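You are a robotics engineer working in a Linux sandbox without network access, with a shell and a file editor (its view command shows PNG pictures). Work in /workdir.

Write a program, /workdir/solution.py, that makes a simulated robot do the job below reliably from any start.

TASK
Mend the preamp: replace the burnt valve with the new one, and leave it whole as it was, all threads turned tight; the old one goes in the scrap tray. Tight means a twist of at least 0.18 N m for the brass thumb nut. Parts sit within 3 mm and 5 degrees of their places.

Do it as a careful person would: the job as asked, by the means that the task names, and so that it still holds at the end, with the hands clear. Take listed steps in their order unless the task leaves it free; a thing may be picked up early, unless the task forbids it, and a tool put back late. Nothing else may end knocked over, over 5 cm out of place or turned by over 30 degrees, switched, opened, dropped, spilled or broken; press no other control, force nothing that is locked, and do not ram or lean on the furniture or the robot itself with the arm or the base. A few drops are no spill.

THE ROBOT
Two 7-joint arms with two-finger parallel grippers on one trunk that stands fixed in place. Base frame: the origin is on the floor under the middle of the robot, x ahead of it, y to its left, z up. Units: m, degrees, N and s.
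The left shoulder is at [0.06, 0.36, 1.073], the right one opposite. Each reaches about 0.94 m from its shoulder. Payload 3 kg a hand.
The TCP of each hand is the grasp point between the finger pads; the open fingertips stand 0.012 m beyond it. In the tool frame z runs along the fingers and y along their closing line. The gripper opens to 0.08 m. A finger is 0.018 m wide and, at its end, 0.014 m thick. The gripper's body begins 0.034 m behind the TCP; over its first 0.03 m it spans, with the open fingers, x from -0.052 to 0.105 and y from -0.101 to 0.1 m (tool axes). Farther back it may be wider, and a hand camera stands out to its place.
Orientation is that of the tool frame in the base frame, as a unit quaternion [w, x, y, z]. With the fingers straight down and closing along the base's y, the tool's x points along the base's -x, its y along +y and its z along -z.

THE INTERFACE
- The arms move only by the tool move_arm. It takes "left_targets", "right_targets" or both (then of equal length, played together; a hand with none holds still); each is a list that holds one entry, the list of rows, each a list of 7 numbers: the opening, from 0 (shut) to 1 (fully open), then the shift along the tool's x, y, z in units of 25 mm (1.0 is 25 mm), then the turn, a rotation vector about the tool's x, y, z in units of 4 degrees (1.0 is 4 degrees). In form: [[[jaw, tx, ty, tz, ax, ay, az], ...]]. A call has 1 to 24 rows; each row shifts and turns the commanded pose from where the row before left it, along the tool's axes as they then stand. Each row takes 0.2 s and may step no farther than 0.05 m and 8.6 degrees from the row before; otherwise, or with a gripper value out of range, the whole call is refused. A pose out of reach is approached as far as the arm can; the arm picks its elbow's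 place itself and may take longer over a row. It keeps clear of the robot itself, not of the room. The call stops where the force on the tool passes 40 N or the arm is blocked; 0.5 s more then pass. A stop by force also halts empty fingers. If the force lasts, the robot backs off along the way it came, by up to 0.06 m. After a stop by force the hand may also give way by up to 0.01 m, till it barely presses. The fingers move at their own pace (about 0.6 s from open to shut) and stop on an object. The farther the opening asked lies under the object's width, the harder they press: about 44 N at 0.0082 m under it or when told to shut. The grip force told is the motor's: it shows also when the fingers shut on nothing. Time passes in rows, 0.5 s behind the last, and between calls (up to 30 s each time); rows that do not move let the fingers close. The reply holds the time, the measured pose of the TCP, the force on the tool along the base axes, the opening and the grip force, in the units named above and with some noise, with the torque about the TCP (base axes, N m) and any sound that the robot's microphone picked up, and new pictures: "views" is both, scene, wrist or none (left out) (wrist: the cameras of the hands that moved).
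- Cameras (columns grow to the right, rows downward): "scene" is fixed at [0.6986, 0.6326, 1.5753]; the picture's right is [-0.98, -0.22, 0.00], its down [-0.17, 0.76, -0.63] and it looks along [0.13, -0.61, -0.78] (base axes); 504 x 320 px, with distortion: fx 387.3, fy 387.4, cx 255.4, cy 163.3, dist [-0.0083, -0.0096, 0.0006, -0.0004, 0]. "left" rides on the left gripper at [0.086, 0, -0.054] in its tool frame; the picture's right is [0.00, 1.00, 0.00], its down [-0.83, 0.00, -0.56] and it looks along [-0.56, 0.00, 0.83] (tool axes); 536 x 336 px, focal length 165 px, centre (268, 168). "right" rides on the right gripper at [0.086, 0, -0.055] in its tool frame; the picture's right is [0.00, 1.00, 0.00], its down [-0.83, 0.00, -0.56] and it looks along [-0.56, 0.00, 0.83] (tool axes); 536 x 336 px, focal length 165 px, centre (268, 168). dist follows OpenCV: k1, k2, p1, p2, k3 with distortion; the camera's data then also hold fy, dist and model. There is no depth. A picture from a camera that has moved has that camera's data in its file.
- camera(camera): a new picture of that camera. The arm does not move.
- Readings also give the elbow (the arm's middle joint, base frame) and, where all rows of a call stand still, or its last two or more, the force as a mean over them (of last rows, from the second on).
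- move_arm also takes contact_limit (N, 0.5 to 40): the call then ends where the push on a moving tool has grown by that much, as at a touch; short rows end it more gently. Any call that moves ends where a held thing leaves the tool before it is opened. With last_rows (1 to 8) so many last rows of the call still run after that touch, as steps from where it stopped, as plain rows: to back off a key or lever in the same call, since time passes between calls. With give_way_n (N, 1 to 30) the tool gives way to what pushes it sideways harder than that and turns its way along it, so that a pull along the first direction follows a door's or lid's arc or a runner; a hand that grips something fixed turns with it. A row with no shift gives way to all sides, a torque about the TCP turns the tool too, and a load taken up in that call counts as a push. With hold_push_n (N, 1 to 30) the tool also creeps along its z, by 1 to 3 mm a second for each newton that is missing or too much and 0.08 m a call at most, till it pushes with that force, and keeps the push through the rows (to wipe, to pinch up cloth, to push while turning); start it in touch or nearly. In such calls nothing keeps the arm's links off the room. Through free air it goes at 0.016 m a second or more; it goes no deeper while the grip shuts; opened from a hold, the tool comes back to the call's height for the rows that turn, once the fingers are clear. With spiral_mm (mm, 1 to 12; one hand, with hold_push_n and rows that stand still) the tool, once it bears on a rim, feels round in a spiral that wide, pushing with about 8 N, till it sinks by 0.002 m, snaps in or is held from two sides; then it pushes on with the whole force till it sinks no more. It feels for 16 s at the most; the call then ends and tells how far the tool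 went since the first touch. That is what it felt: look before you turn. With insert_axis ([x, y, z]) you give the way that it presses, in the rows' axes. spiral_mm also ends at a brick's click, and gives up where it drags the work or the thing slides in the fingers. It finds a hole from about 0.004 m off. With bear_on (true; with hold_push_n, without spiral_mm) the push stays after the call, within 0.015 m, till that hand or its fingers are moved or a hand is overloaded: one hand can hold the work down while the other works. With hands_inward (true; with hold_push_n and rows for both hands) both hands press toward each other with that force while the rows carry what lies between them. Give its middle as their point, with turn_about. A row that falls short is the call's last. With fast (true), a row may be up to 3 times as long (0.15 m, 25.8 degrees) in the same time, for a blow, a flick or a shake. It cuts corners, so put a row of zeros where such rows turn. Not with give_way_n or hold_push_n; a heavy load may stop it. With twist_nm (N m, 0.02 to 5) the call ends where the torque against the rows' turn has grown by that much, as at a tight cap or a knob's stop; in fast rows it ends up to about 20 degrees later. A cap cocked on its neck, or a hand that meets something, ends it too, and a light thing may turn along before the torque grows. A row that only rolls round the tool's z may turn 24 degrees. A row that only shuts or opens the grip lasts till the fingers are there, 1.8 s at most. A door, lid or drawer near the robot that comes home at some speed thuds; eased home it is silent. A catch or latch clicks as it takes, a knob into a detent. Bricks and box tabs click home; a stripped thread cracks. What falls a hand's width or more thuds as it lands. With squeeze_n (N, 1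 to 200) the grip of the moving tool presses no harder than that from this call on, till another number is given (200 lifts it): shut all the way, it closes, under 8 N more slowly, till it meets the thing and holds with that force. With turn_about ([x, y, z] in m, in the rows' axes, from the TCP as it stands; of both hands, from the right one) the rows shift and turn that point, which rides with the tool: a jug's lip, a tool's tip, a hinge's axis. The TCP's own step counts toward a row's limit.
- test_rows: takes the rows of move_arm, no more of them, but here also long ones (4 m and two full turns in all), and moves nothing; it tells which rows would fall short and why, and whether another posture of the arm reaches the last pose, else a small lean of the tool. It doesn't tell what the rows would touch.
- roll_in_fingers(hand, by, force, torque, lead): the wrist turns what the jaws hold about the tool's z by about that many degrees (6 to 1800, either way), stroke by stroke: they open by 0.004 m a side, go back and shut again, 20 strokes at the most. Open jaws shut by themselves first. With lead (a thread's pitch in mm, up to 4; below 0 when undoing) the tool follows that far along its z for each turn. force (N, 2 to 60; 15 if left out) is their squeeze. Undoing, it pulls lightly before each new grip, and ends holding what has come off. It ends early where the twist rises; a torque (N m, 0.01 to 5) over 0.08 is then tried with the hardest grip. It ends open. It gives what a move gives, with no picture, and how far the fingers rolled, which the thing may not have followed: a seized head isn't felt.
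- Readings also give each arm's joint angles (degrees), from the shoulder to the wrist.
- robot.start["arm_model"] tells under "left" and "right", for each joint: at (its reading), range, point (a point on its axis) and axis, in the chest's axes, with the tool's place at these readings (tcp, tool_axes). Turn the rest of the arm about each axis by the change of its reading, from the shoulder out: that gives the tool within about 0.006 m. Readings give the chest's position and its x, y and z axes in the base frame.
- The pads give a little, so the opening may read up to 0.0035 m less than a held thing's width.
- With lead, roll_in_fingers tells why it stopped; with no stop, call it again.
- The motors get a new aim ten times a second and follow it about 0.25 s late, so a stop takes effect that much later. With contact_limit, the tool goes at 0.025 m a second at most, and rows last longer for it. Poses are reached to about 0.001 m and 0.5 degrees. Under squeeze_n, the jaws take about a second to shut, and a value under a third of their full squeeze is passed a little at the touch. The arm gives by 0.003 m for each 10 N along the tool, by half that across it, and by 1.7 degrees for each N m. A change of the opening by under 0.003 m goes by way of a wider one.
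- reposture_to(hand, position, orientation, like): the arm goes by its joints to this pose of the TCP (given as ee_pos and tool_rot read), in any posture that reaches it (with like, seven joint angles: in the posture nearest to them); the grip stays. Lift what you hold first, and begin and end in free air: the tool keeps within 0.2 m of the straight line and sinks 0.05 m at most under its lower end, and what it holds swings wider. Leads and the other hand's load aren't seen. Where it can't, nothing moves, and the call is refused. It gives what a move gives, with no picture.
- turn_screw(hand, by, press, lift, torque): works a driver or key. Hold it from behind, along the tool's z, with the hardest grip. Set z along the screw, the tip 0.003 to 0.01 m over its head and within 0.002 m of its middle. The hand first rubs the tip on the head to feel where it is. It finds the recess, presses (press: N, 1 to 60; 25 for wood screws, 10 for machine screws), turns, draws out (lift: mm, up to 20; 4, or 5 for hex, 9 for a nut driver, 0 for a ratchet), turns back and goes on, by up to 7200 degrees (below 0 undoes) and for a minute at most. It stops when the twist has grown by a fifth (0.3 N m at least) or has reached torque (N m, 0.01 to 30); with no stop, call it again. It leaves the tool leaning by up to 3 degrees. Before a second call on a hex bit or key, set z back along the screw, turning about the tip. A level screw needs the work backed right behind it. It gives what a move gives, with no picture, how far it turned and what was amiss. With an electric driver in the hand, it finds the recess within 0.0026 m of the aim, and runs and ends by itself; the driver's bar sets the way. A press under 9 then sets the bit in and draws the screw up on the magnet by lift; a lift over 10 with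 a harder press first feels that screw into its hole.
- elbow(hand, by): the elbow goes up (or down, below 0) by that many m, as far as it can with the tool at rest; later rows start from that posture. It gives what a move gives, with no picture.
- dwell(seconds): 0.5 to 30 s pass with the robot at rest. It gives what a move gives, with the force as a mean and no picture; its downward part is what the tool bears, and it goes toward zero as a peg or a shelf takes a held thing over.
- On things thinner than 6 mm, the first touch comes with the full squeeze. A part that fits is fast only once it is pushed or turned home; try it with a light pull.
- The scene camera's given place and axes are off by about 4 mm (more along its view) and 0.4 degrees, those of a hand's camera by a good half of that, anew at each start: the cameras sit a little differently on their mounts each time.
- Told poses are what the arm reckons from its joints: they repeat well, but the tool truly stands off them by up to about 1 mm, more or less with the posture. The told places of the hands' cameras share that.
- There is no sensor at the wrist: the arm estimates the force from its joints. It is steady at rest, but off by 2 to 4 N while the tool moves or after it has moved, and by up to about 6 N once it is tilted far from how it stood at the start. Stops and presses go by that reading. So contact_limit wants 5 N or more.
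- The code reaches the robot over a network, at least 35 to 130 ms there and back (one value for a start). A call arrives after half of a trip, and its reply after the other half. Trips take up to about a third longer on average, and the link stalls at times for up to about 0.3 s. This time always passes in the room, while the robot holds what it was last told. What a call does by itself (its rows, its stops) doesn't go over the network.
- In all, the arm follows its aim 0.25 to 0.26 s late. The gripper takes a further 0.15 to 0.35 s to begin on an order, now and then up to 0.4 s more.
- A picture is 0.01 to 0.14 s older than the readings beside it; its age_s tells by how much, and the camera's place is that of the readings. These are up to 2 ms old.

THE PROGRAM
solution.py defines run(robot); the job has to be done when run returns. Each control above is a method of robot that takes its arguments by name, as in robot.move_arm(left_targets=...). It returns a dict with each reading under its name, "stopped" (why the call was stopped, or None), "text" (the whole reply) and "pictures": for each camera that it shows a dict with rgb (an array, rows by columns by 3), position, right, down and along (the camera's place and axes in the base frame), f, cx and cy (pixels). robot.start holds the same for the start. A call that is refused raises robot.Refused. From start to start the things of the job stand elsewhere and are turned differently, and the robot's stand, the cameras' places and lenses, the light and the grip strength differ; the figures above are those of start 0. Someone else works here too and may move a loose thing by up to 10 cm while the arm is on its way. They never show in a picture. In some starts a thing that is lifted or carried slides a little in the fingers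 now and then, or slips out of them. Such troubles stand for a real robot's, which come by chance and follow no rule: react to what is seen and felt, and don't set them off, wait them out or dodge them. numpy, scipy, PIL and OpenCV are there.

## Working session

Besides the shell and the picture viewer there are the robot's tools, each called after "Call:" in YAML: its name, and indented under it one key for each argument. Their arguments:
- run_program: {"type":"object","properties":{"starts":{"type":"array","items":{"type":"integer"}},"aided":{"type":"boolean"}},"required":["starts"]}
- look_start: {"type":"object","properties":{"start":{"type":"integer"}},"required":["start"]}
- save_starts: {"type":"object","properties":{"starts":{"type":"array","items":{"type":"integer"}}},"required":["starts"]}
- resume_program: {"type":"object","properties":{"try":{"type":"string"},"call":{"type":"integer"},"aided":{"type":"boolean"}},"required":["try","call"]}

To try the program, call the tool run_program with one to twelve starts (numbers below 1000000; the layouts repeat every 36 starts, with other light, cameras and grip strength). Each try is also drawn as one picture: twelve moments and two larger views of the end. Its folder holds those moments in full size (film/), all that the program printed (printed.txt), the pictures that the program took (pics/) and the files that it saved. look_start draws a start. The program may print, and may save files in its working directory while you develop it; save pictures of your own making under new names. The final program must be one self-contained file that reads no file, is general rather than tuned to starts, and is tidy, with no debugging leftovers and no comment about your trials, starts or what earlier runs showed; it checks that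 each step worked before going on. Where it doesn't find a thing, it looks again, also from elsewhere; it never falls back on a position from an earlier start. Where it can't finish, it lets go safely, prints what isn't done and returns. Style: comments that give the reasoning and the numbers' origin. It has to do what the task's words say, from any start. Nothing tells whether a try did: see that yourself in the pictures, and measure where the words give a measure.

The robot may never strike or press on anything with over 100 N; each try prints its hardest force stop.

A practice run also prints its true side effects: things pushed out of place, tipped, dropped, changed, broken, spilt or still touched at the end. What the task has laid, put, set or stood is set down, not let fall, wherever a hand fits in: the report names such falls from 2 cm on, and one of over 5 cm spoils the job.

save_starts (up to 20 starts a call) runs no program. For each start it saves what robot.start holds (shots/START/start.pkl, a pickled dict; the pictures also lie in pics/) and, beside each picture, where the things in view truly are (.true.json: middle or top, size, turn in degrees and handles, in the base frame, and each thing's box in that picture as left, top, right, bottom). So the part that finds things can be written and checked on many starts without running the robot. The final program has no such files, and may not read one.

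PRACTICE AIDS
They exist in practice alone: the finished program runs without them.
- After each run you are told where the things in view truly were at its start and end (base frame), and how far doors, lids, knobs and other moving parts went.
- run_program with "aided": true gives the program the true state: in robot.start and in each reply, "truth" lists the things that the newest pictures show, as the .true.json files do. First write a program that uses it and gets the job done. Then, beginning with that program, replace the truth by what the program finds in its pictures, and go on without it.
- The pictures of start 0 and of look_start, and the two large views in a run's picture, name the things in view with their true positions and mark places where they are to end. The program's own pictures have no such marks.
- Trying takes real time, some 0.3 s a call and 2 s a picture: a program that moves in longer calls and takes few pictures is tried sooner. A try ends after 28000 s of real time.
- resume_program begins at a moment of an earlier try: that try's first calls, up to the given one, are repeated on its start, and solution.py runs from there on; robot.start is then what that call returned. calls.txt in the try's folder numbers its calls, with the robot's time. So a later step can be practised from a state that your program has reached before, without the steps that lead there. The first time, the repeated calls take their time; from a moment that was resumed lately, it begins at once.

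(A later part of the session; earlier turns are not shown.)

Call:
run_program:
  starts: [108,112,113,114,115,116,117,118,119,120,121,122]
  aided: true

```text
start 108: the program ran to its end; ended at 1045 s after 447 calls; force stops 0; side effects: none; picture: runs/045_start108/film.png
truly, at the start (base frame, m): preamp middle [0.81, 0.107, 0.777], turned -98.0 degrees; valve cage middle [0.78, 0.131, 0.811], turned -98.0 degrees; new valve middle [0.815, 0.333, 0.75], turned -100.0 degrees; valve shield can middle [0.78, 0.131, 0.807], turned -98.0 degrees; brass thumb nut middle [0.789, 0.197, 0.787], turned -98.0 degrees; brass thumb nut middle [0.77, 0.066, 0.787], turned -98.0 degrees; scrap tray top [0.801, -0.172, 0.724], turned -99.0 degrees; scrap tray middle [0.801, -0.172, 0.734], turned -99.0 degrees
truly, at the end (base frame, m): preamp middle [0.81, 0.106, 0.777], turned -98.0 degrees; valve cage middle [0.779, 0.131, 0.811], turned -98.0 degrees; valve shield can middle [0.779, 0.131, 0.807], turned -98.0 degrees; brass thumb nut middle [0.789, 0.196, 0.787], turned -95.0 degrees; brass thumb nut middle [0.77, 0.066, 0.787], turned -103.0 degrees; burnt valve middle [0.803, -0.171, 0.749], turned -90.0 degrees; scrap tray top [0.801, -0.172, 0.724], turned -99.0 degrees; spare valve tray middle [0.815, 0.333, 0.729], turned -100.0 degrees; preamp gain knob middle [0.73, 0.125, 0.747], turned to 47.0 degrees (shut 0.0, open 300.0); preamp bass knob middle [0.724, 0.081, 0.747], turned to 65.0 degrees (shut 0.0, open 300.0)
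truly, parts that move: preamp level knob turns from 0 (shut) to 300 (open) degrees: 83 at the start, 83 to 83 on the way, 83 at the end; preamp bass knob turns from 0 (shut) to 300 (open) degrees: 65 at the start, 65 to 65 on the way, 65 at the end; preamp gain knob turns from 0 (shut) to 300 (open) degrees: 47 at the start, 47 to 47 on the way, 47 at the end
The preamp is mended.
t 1045.3 calls 447 cpu [6. 7.]

start 112: the program ran to its end; ended at 1040 s after 453 calls; force stops 0; side effects: none; picture: runs/045_start112/film.png
truly, at the start (base frame, m): preamp middle [0.805, 0.093, 0.777], turned -97.0 degrees; valve cage middle [0.773, 0.117, 0.811], turned -97.0 degrees; new valve middle [0.804, 0.364, 0.75], turned -124.0 degrees; valve shield can middle [0.773, 0.117, 0.807], turned -97.0 degrees; brass thumb nut middle [0.781, 0.182, 0.787], turned -97.0 degrees; brass thumb nut middle [0.766, 0.051, 0.787], turned -97.0 degrees; scrap tray top [0.801, -0.165, 0.724], turned -78.0 degrees; preamp level knob middle [0.713, 0.021, 0.747], turned to 83.0 degrees (shut 0.0, open 300.0); scrap tray middle [0.801, -0.165, 0.734], turned -78.0 degrees; spare valve tray middle [0.804, 0.364, 0.729], turned -124.0 degrees; preamp bass knob middle [0.719, 0.065, 0.747], turned to 65.0 degrees (shut 0.0, open 300.0); preamp gain knob middle [0.724, 0.11, 0.747], turned to 47.0 degrees (shut 0.0, open 300.0)
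truly, at the end (base frame, m): preamp middle [0.803, 0.093, 0.777], turned -97.0 degrees; valve cage middle [0.772, 0.117, 0.811], turned -97.0 degrees; valve shield can middle [0.772, 0.117, 0.807], turned -97.0 degrees; brass thumb nut middle [0.779, 0.183, 0.787], turned -91.0 degrees; brass thumb nut middle [0.764, 0.052, 0.787], turned -93.0 degrees; burnt valve middle [0.8, -0.165, 0.749], turned -90.0 degrees; scrap tray top [0.801, -0.165, 0.724], turned -78.0 degrees; spare valve tray middle [0.804, 0.364, 0.729], turned -124.0 degrees; preamp gain knob middle [0.722, 0.11, 0.747], turned to 47.0 degrees (shut 0.0, open 300.0)
truly, parts that move: preamp level knob turns from 0 (shut) to 300 (open) degrees: 83 at the start, 83 to 83 on the way, 83 at the end; preamp bass knob turns from 0 (shut) to 300 (open) degrees: 65 at the start, 65 to 65 on the way, 65 at the end; preamp gain knob turns from 0 (shut) to 300 (open) degrees: 47 at the start, 47 to 47 on the way, 47 at the end
The preamp is mended.
t 1040.3 calls 453 cpu [ 7. 11.]

start 113: the program ran to its end; ended at 1090 s after 449 calls; force stops 0; side effects: none; picture: runs/045_start113/film.png
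truly, at the start (base frame, m): preamp middle [0.804, 0.108, 0.777], turned -84.0 degrees; valve cage middle [0.769, 0.124, 0.811], turned -84.0 degrees; new valve middle [0.796, 0.33, 0.75], turned -67.0 degrees; valve shield can middle [0.769, 0.124, 0.807], turned -84.0 degrees; brass thumb nut middle [0.762, 0.19, 0.787], turned -84.0 degrees; brass thumb nut middle [0.775, 0.058, 0.787], turned -84.0 degrees; scrap tray top [0.793, -0.151, 0.724], turned -104.0 degrees; preamp level knob middle [0.731, 0.017, 0.747], turned to 83.0 degrees (shut 0.0, open 300.0); scrap tray middle [0.793, -0.151, 0.734], turned -104.0 degrees; preamp gain knob middle [0.722, 0.107, 0.747], turned to 47.0 degrees (shut 0.0, open 300.0); preamp bass knob middle [0.726, 0.062, 0.747], turned to 65.0 degrees (shut 0.0, open 300.0); spare valve tray middle [0.796, 0.33, 0.729], turned -67.0 degrees
truly, at the end (base frame, m): preamp middle [0.805, 0.108, 0.777], turned -84.0 degrees; valve cage middle [0.769, 0.124, 0.811], turned -84.0 degrees; valve shield can middle [0.769, 0.124, 0.807], turned -84.0 degrees; brass thumb nut middle [0.762, 0.19, 0.787], turned -78.0 degrees; brass thumb nut middle [0.776, 0.059, 0.787], turned -88.0 degrees; burnt valve middle [0.793, -0.153, 0.749], turned -90.0 degrees; scrap tray top [0.793, -0.151, 0.724], turned -104.0 degrees; spare valve tray middle [0.796, 0.33, 0.729], turned -67.0 degrees; preamp gain knob middle [0.722, 0.107, 0.747], turned to 47.0 degrees (shut 0.0, open 300.0)
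truly, parts that move: preamp level knob turns from 0 (shut) to 300 (open) degrees: 83 at the start, 83 to 83 on the way, 83 at the end; preamp gain knob turns from 0 (shut) to 300 (open) degrees: 47 at the start, 47 to 47 on the way, 47 at the end; preamp bass knob turns from 0 (shut) to 300 (open) degrees: 65 at the start, 65 to 65 on the way, 65 at the end
The preamp is mended.
t 1089.4 calls 449 cpu [6. 8.]

start 114: the program ran to its end; ended at 1091 s after 448 calls; force stops 0; side effects: none; picture: runs/045_start114/film.png
truly, at the start (base frame, m): preamp middle [0.807, 0.086, 0.777], turned -77.0 degrees; valve cage middle [0.77, 0.098, 0.811], turned -77.0 degrees; new valve middle [0.822, 0.366, 0.75], turned -59.0 degrees; valve shield can middle [0.77, 0.098, 0.807], turned -77.0 degrees; brass thumb nut middle [0.755, 0.162, 0.787], turned -77.0 degrees; brass thumb nut middle [0.784, 0.034, 0.787], turned -77.0 degrees; scrap tray top [0.824, -0.15, 0.724], turned -68.0 degrees; preamp level knob middle [0.745, -0.012, 0.747], turned to 83.0 degrees (shut 0.0, open 300.0); preamp bass knob middle [0.735, 0.031, 0.747], turned to 65.0 degrees (shut 0.0, open 300.0); scrap tray middle [0.824, -0.15, 0.734], turned -68.0 degrees; preamp gain knob middle [0.725, 0.075, 0.747], turned to 47.0 degrees (shut 0.0, open 300.0)
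truly, at the end (base frame, m): preamp middle [0.807, 0.086, 0.777], turned -77.0 degrees; valve cage middle [0.77, 0.098, 0.811], turned -77.0 degrees; valve shield can middle [0.769, 0.098, 0.807], turned -78.0 degrees; brass thumb nut middle [0.755, 0.162, 0.787], turned -72.0 degrees; brass thumb nut middle [0.784, 0.033, 0.787], turned -53.0 degrees; burnt valve middle [0.825, -0.147, 0.749], turned -90.0 degrees; scrap tray top [0.824, -0.15, 0.724], turned -68.0 degrees; spare valve tray middle [0.822, 0.366, 0.729], turned -59.0 degrees
truly, parts that move: preamp level knob turns from 0 (shut) to 300 (open) degrees: 83 at the start, 83 to 83 on the way, 83 at the end; preamp bass knob turns from 0 (shut) to 300 (open) degrees: 65 at the start, 65 to 65 on the way, 65 at the end; preamp gain knob turns from 0 (shut) to 300 (open) degrees: 47 at the start, 47 to 47 on the way, 47 at the end
n 94 Setback: the brass thumb nut slipped out of the fingers.
DROP brass thumb nut n 95 hand [0.78   0.0334 0.8302] thumbnut[0.62,0.3,0.728]y24.0t0 thumbnut[0.686,0.021,0.728]y-121.0t0
MOVED brass thumb nut [0.7844 0.0342 0.785 ] -> [0.6853 0.0219 0.72  ] n99 wanted=True true [0.686 0.021 0.72 ]
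n 372 Setback: the fingers missed the brass thumb nut.
MOVED brass thumb nut [0.6202 0.3012 0.72  ] -> [0.6246 0.2208 0.72  ] n375 wanted=False true [0.626 0.22  0.72 ]
The preamp is mended.
t 1090.4 calls 448 cpu [ 8. 21.]

start 115: the program ran to its end; ended at 1396 s after 631 calls; force stops 0; side effects: none; picture: runs/045_start115/film.png
truly, at the start (base frame, m): preamp middle [0.796, 0.095, 0.777], turned -76.0 degrees; valve cage middle [0.758, 0.106, 0.811], turned -76.0 degrees; new valve middle [0.805, 0.331, 0.75], turned -114.0 degrees; valve shield can middle [0.758, 0.106, 0.807], turned -76.0 degrees; brass thumb nut middle [0.741, 0.17, 0.787], turned -76.0 degrees; brass thumb nut middle [0.774, 0.042, 0.787], turned -76.0 degrees; scrap tray top [0.824, -0.187, 0.724], turned -107.0 degrees; preamp level knob middle [0.737, -0.005, 0.747], turned to 83.0 degrees (shut 0.0, open 300.0); scrap tray middle [0.824, -0.187, 0.734], turned -107.0 degrees; preamp bass knob middle [0.725, 0.038, 0.747], turned to 65.0 degrees (shut 0.0, open 300.0); preamp gain knob middle [0.714, 0.082, 0.747], turned to 47.0 degrees (shut 0.0, open 300.0)
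truly, at the end (base frame, m): preamp middle [0.792, 0.094, 0.777], turned -73.0 degrees; valve cage middle [0.754, 0.104, 0.811], turned -73.0 degrees; valve shield can middle [0.753, 0.103, 0.807], turned -74.0 degrees; brass thumb nut middle [0.734, 0.166, 0.787], turned 71.0 degrees; brass thumb nut middle [0.772, 0.04, 0.787], turned -35.0 degrees; burnt valve middle [0.825, -0.189, 0.749], turned -90.0 degrees; scrap tray top [0.824, -0.187, 0.724], turned -107.0 degrees; spare valve tray middle [0.805, 0.331, 0.729], turned -114.0 degrees; preamp gain knob middle [0.711, 0.077, 0.747], turned to 47.0 degrees (shut 0.0, open 300.0)
truly, parts that move: preamp level knob turns from 0 (shut) to 300 (open) degrees: 83 at the start, 83 to 83 on the way, 83 at the end; preamp bass knob turns from 0 (shut) to 300 (open) degrees: 65 at the start, 65 to 65 on the way, 65 at the end; preamp gain knob turns from 0 (shut) to 300 (open) degrees: 47 at the start, 47 to 47 on the way, 47 at the end
n 449 Setback: the brass thumb nut slipped out of the fingers.
DROP brass thumb nut n 450 hand [0.7183 0.1952 0.811 ] thumbnut[0.694,0.291,0.729]y-4.0t9 thumbnut[0.775,0.04,0.787]y-37.0t0
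MOVED brass thumb nut [0.7176 0.1958 0.776 ] -> [0.6948 0.2915 0.72  ] n454 wanted=True true [0.694 0.29  0.72 ]
n 509 Setback: the brass thumb nut does not take its thread.
n 510 Setback: the brass thumb nut slipped out of the fingers.
DROP brass thumb nut n 511 hand [0.7379 0.1647 0.8327] thumbnut[0.734,0.165,0.793]y-27.0t0
The preamp is mended.
t 1395.6 calls 631 cpu [12. 36.]

start 116: the program ran to its end; ended at 1046 s after 440 calls; force stops 0; side effects: none; picture: runs/045_start116/film.png
truly, at the start (base frame, m): preamp middle [0.791, 0.103, 0.777], turned -104.0 degrees; valve cage middle [0.763, 0.131, 0.811], turned -104.0 degrees; new valve middle [0.819, 0.359, 0.75], turned -97.0 degrees; valve shield can middle [0.763, 0.131, 0.807], turned -104.0 degrees; brass thumb nut middle [0.779, 0.195, 0.787], turned -104.0 degrees; brass thumb nut middle [0.747, 0.067, 0.787], turned -104.0 degrees; scrap tray top [0.816, -0.13, 0.724], turned -106.0 degrees; preamp gain knob middle [0.713, 0.13, 0.747], turned to 47.0 degrees (shut 0.0, open 300.0)
truly, at the end (base frame, m): preamp middle [0.792, 0.103, 0.777], turned -105.0 degrees; valve cage middle [0.765, 0.131, 0.811], turned -105.0 degrees; valve shield can middle [0.765, 0.131, 0.807], turned -104.0 degrees; brass thumb nut middle [0.781, 0.195, 0.787], turned -100.0 degrees; brass thumb nut middle [0.748, 0.067, 0.787], turned -106.0 degrees; burnt valve middle [0.818, -0.132, 0.749], turned -120.0 degrees; scrap tray top [0.816, -0.13, 0.724], turned -106.0 degrees; spare valve tray middle [0.819, 0.359, 0.729], turned -97.0 degrees; preamp gain knob middle [0.715, 0.131, 0.747], turned to 47.0 degrees (shut 0.0, open 300.0); preamp bass knob middle [0.703, 0.088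, 0.747], turned to 65.0 degrees (shut 0.0, open 300.0)
truly, parts that move: preamp gain knob turns from 0 (shut) to 300 (open) degrees: 47 at the start, 47 to 47 on the way, 47 at the end; preamp level knob turns from 0 (shut) to 300 (open) degrees: 83 at the start, 83 to 83 on the way, 83 at the end; preamp bass knob turns from 0 (shut) to 300 (open) degrees: 65 at the start, 65 to 65 on the way, 65 at the end
The preamp is mended.
t 1045.6 calls 440 cpu [7. 8.]

start 117: the program ran to its end; ended at 1193 s after 532 calls; force stops 0; side effects: none; picture: runs/045_start117/film.png
truly, at the start (base frame, m): preamp middle [0.805, 0.113, 0.777], turned -91.0 degrees; valve cage middle [0.771, 0.133, 0.811], turned -91.0 degrees; new valve middle [0.807, 0.337, 0.75], turned -94.0 degrees; valve shield can middle [0.771, 0.133, 0.807], turned -91.0 degrees; brass thumb nut middle [0.772, 0.199, 0.787], turned -91.0 degrees; brass thumb nut middle [0.77, 0.067, 0.787], turned -91.0 degrees; scrap tray top [0.801, -0.117, 0.724], turned -68.0 degrees; scrap tray middle [0.801, -0.117, 0.734], turned -68.0 degrees; preamp level knob middle [0.722, 0.031, 0.747], turned to 83.0 degrees (shut 0.0, open 300.0); preamp bass knob middle [0.722, 0.076, 0.747], turned to 65.0 degrees (shut 0.0, open 300.0); preamp gain knob middle [0.723, 0.121, 0.747], turned to 47.0 degrees (shut 0.0, open 300.0)
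truly, at the end (base frame, m): preamp middle [0.807, 0.108, 0.777], turned -89.0 degrees; valve cage middle [0.772, 0.128, 0.811], turned -88.0 degrees; valve shield can middle [0.772, 0.128, 0.807], turned -99.0 degrees; brass thumb nut middle [0.771, 0.194, 0.787], turned -83.0 degrees; brass thumb nut middle [0.773, 0.062, 0.787], turned -86.0 degrees; burnt valve middle [0.802, -0.116, 0.749], turned -75.0 degrees; scrap tray top [0.801, -0.117, 0.724], turned -68.0 degrees; spare valve tray middle [0.807, 0.337, 0.729], turned -94.0 degrees; preamp gain knob middle [0.724, 0.115, 0.747], turned to 47.0 degrees (shut 0.0, open 300.0)
truly, parts that move: preamp level knob turns from 0 (shut) to 300 (open) degrees: 83 at the start, 83 to 83 on the way, 83 at the end; preamp bass knob turns from 0 (shut) to 300 (open) degrees: 65 at the start, 65 to 65 on the way, 65 at the end; preamp gain knob turns from 0 (shut) to 300 (open) degrees: 47 at the start, 47 to 47 on the way, 47 at the end
n 278 Setback: the valve shield can does not go home.
The preamp is mended.
t 1192.7 calls 532 cpu [10. 13.]

start 118: the program ran to its end; ended at 1065 s after 433 calls; force stops 0; side effects: none; picture: runs/045_start118/film.png
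truly, at the start (base frame, m): preamp middle [0.792, 0.102, 0.777], turned -99.0 degrees; valve cage middle [0.761, 0.127, 0.811], turned -99.0 degrees; new valve middle [0.793, 0.324, 0.75], turned -72.0 degrees; valve shield can middle [0.761, 0.127, 0.807], turned -99.0 degrees; brass thumb nut middle [0.772, 0.192, 0.787], turned -99.0 degrees; brass thumb nut middle [0.751, 0.062, 0.787], turned -99.0 degrees; scrap tray top [0.8, -0.17, 0.724], turned -94.0 degrees; preamp gain knob middle [0.712, 0.122, 0.747], turned to 47.0 degrees (shut 0.0, open 300.0); preamp level knob middle [0.697, 0.034, 0.747], turned to 83.0 degrees (shut 0.0, open 300.0); preamp bass knob middle [0.704, 0.078, 0.747], turned to 65.0 degrees (shut 0.0, open 300.0)
truly, at the end (base frame, m): preamp middle [0.791, 0.102, 0.777], turned -100.0 degrees; valve cage middle [0.761, 0.127, 0.811], turned -100.0 degrees; valve shield can middle [0.761, 0.127, 0.807], turned -101.0 degrees; brass thumb nut middle [0.772, 0.192, 0.787], turned -93.0 degrees; brass thumb nut middle [0.75, 0.062, 0.787], turned -91.0 degrees; burnt valve middle [0.799, -0.171, 0.749], turned -90.0 degrees; scrap tray top [0.8, -0.17, 0.724], turned -94.0 degrees; spare valve tray middle [0.793, 0.324, 0.729], turned -72.0 degrees; preamp gain knob middle [0.711, 0.123, 0.747], turned to 47.0 degrees (shut 0.0, open 300.0); preamp bass knob middle [0.704, 0.079, 0.747], turned to 65.0 degrees (shut 0.0, open 300.0)
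truly, parts that move: preamp gain knob turns from 0 (shut) to 300 (open) degrees: 47 at the start, 47 to 47 on the way, 47 at the end; preamp level knob turns from 0 (shut) to 300 (open) degrees: 83 at the start, 83 to 83 on the way, 83 at the end; preamp bass knob turns from 0 (shut) to 300 (open) degrees: 65 at the start, 65 to 65 on the way, 65 at the end
MOVED valve shield can [0.6697 0.4    0.72  ] -> [0.6613 0.4573 0.72  ] n230 wanted=True true [0.661 0.456 0.72 ]
The preamp is mended.
t 1064.5 calls 433 cpu [8. 8.]

start 119: the program ran to its end; ended at 1087 s after 471 calls; force stops 0; side effects: none; picture: runs/045_start119/film.png
truly, at the start (base frame, m): preamp middle [0.807, 0.11, 0.777], turned -90.0 degrees; valve cage middle [0.774, 0.13, 0.811], turned -90.0 degrees; new valve middle [0.798, 0.352, 0.75], turned -98.0 degrees; valve shield can middle [0.774, 0.13, 0.807], turned -90.0 degrees; brass thumb nut middle [0.774, 0.196, 0.787], turned -90.0 degrees; brass thumb nut middle [0.773, 0.064, 0.787], turned -90.0 degrees; scrap tray top [0.802, -0.119, 0.724], turned -84.0 degrees; preamp level knob middle [0.725, 0.028, 0.747], turned to 83.0 degrees (shut 0.0, open 300.0); preamp gain knob middle [0.725, 0.118, 0.747], turned to 47.0 degrees (shut 0.0, open 300.0); preamp bass knob middle [0.725, 0.073, 0.747], turned to 65.0 degrees (shut 0.0, open 300.0); spare valve tray middle [0.798, 0.352, 0.729], turned -98.0 degrees; scrap tray middle [0.802, -0.119, 0.734], turned -84.0 degrees
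truly, at the end (base frame, m): preamp middle [0.81, 0.11, 0.777], turned -91.0 degrees; valve cage middle [0.777, 0.131, 0.811], turned -91.0 degrees; valve shield can middle [0.776, 0.131, 0.807], turned -91.0 degrees; brass thumb nut middle [0.777, 0.197, 0.787], turned -86.0 degrees; brass thumb nut middle [0.775, 0.065, 0.787], turned -83.0 degrees; burnt valve middle [0.804, -0.121, 0.749], turned -75.0 degrees; scrap tray top [0.802, -0.119, 0.724], turned -84.0 degrees; spare valve tray middle [0.798, 0.352, 0.729], turned -98.0 degrees; preamp gain knob middle [0.728, 0.119, 0.747], turned to 47.0 degrees (shut 0.0, open 300.0)
truly, parts that move: preamp level knob turns from 0 (shut) to 300 (open) degrees: 83 at the start, 83 to 83 on the way, 83 at the end; preamp gain knob turns from 0 (shut) to 300 (open) degrees: 47 at the start, 47 to 47 on the way, 47 at the end; preamp bass knob turns from 0 (shut) to 300 (open) degrees: 65 at the start, 65 to 65 on the way, 65 at the end
n 311 Setback: the brass thumb nut slipped out of the fingers.
DROP brass thumb nut n 312 hand [ 0.6223 -0.0003  0.7591] thumbnut[0.62,0.3,0.728]y23.0t0 thumbnut[0.621,0.0,0.728]y-157.0t0
The preamp is mended.
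t 1087.2 calls 471 cpu [ 9. 12.]

start 120: the program ran to its end; ended at 1048 s after 434 calls; force stops 0; side effects: none; picture: runs/045_start120/film.png
truly, at the start (base frame, m): preamp middle [0.791, 0.098, 0.777], turned -106.0 degrees; valve cage middle [0.764, 0.127, 0.811], turned -106.0 degrees; new valve middle [0.794, 0.357, 0.75], turned -82.0 degrees; valve shield can middle [0.764, 0.127, 0.807], turned -106.0 degrees; brass thumb nut middle [0.783, 0.19, 0.787], turned -106.0 degrees; brass thumb nut middle [0.746, 0.064, 0.787], turned -106.0 degrees; scrap tray top [0.818, -0.16, 0.724], turned -97.0 degrees; preamp level knob middle [0.689, 0.042, 0.747], turned to 83.0 degrees (shut 0.0, open 300.0); scrap tray middle [0.818, -0.16, 0.734], turned -97.0 degrees; preamp bass knob middle [0.702, 0.085, 0.747], turned to 65.0 degrees (shut 0.0, open 300.0); preamp gain knob middle [0.714, 0.129, 0.747], turned to 47.0 degrees (shut 0.0, open 300.0)
truly, at the end (base frame, m): preamp middle [0.791, 0.098, 0.777], turned -106.0 degrees; valve cage middle [0.765, 0.126, 0.811], turned -106.0 degrees; valve shield can middle [0.764, 0.127, 0.807], turned -107.0 degrees; brass thumb nut middle [0.783, 0.19, 0.787], turned -102.0 degrees; brass thumb nut middle [0.745, 0.064, 0.787], turned -101.0 degrees; burnt valve middle [0.821, -0.159, 0.749], turned -90.0 degrees; scrap tray top [0.818, -0.16, 0.724], turned -97.0 degrees; spare valve tray middle [0.794, 0.357, 0.729], turned -82.0 degrees; preamp gain knob middle [0.714, 0.129, 0.747], turned to 47.0 degrees (shut 0.0, open 300.0); preamp bass knob middle [0.701, 0.085, 0.747], turned to 65.0 degrees (shut 0.0, open 300.0)
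truly, parts that move: preamp level knob turns from 0 (shut) to 300 (open) degrees: 83 at the start, 83 to 83 on the way, 83 at the end; preamp bass knob turns from 0 (shut) to 300 (open) degrees: 65 at the start, 65 to 65 on the way, 65 at the end; preamp gain knob turns from 0 (shut) to 300 (open) degrees: 47 at the start, 47 to 47 on the way, 47 at the end
The preamp is mended.
t 1047.9 calls 434 cpu [7. 7.]

start 121: the program ran to its end; ended at 1072 s after 439 calls; force stops 0; side effects: none; picture: runs/045_start121/film.png
truly, at the start (base frame, m): preamp middle [0.799, 0.088, 0.777], turned -80.0 degrees; valve cage middle [0.762, 0.102, 0.811], turned -80.0 degrees; new valve middle [0.794, 0.325, 0.75], turned -89.0 degrees; valve shield can middle [0.762, 0.102, 0.807], turned -80.0 degrees; brass thumb nut middle [0.75, 0.167, 0.787], turned -80.0 degrees; brass thumb nut middle [0.773, 0.037, 0.787], turned -80.0 degrees; scrap tray top [0.809, -0.176, 0.724], turned -67.0 degrees; preamp level knob middle [0.732, -0.007, 0.747], turned to 83.0 degrees (shut 0.0, open 300.0)
truly, at the end (base frame, m): preamp middle [0.801, 0.088, 0.777], turned -79.0 degrees; valve cage middle [0.764, 0.102, 0.811], turned -79.0 degrees; valve shield can middle [0.764, 0.101, 0.807], turned -79.0 degrees; brass thumb nut middle [0.752, 0.166, 0.787], turned -71.0 degrees; brass thumb nut middle [0.776, 0.036, 0.787], turned 5.0 degrees; burnt valve middle [0.809, -0.175, 0.749], turned -90.0 degrees; scrap tray top [0.809, -0.176, 0.724], turned -67.0 degrees; spare valve tray middle [0.794, 0.325, 0.729], turned -89.0 degrees; preamp gain knob middle [0.719, 0.08, 0.747], turned to 47.0 degrees (shut 0.0, open 300.0)
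truly, parts that move: preamp level knob turns from 0 (shut) to 300 (open) degrees: 83 at the start, 83 to 83 on the way, 83 at the end; preamp bass knob turns from 0 (shut) to 300 (open) degrees: 65 at the start, 65 to 65 on the way, 65 at the end; preamp gain knob turns from 0 (shut) to 300 (open) degrees: 47 at the start, 47 to 47 on the way, 47 at the end
The preamp is mended.
t 1072.2 calls 439 cpu [7. 7.]

start 122: the program ran to its end; ended at 1405 s after 611 calls; force stops 1, the hardest at 44 N; side effects: none; picture: runs/045_start122/film.png
truly, at the start (base frame, m): preamp middle [0.81, 0.103, 0.777], turned -70.0 degrees; valve cage middle [0.771, 0.11, 0.811], turned -70.0 degrees; new valve middle [0.799, 0.343, 0.75], turned -73.0 degrees; valve shield can middle [0.771, 0.11, 0.807], turned -70.0 degrees; brass thumb nut middle [0.749, 0.172, 0.787], turned -70.0 degrees; brass thumb nut middle [0.794, 0.048, 0.787], turned -70.0 degrees; scrap tray top [0.8, -0.132, 0.724], turned -82.0 degrees; preamp gain knob middle [0.73, 0.082, 0.747], turned to 47.0 degrees (shut 0.0, open 300.0); scrap tray middle [0.8, -0.132, 0.734], turned -82.0 degrees; preamp bass knob middle [0.746, 0.04, 0.747], turned to 65.0 degrees (shut 0.0, open 300.0); preamp level knob middle [0.761, -0.003, 0.747], turned to 83.0 degrees (shut 0.0, open 300.0)
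truly, at the end (base frame, m): preamp middle [0.811, 0.102, 0.777], turned -70.0 degrees; valve cage middle [0.772, 0.111, 0.811], turned -70.0 degrees; valve shield can middle [0.774, 0.11, 0.809], turned -42.0 degrees; brass thumb nut middle [0.749, 0.171, 0.787], turned -65.0 degrees; brass thumb nut middle [0.795, 0.047, 0.787], turned -20.0 degrees; burnt valve middle [0.801, -0.131, 0.749], turned -90.0 degrees; scrap tray top [0.8, -0.132, 0.724], turned -82.0 degrees; spare valve tray middle [0.799, 0.343, 0.729], turned -73.0 degrees; preamp gain knob middle [0.731, 0.081, 0.747], turned to 47.0 degrees (shut 0.0, open 300.0)
truly, parts that move: preamp gain knob turns from 0 (shut) to 300 (open) degrees: 47 at the start, 47 to 47 on the way, 47 at the end; preamp bass knob turns from 0 (shut) to 300 (open) degrees: 65 at the start, 65 to 65 on the way, 65 at the end; preamp level knob turns from 0 (shut) to 300 (open) degrees: 83 at the start, 83 to 83 on the way, 83 at the end
n 321 Setback: the valve cage does not go home.
n 330 Setback: the left hand met something on its way.
MOVED valve cage [0.6203 0.1494 0.72  ] -> [0.5695 0.1502 0.72  ] n340 wanted=True true [0.57 0.15 0.72]
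The preamp is mended.
t 1404.5 calls 611 cpu [ 9. 12.]
```

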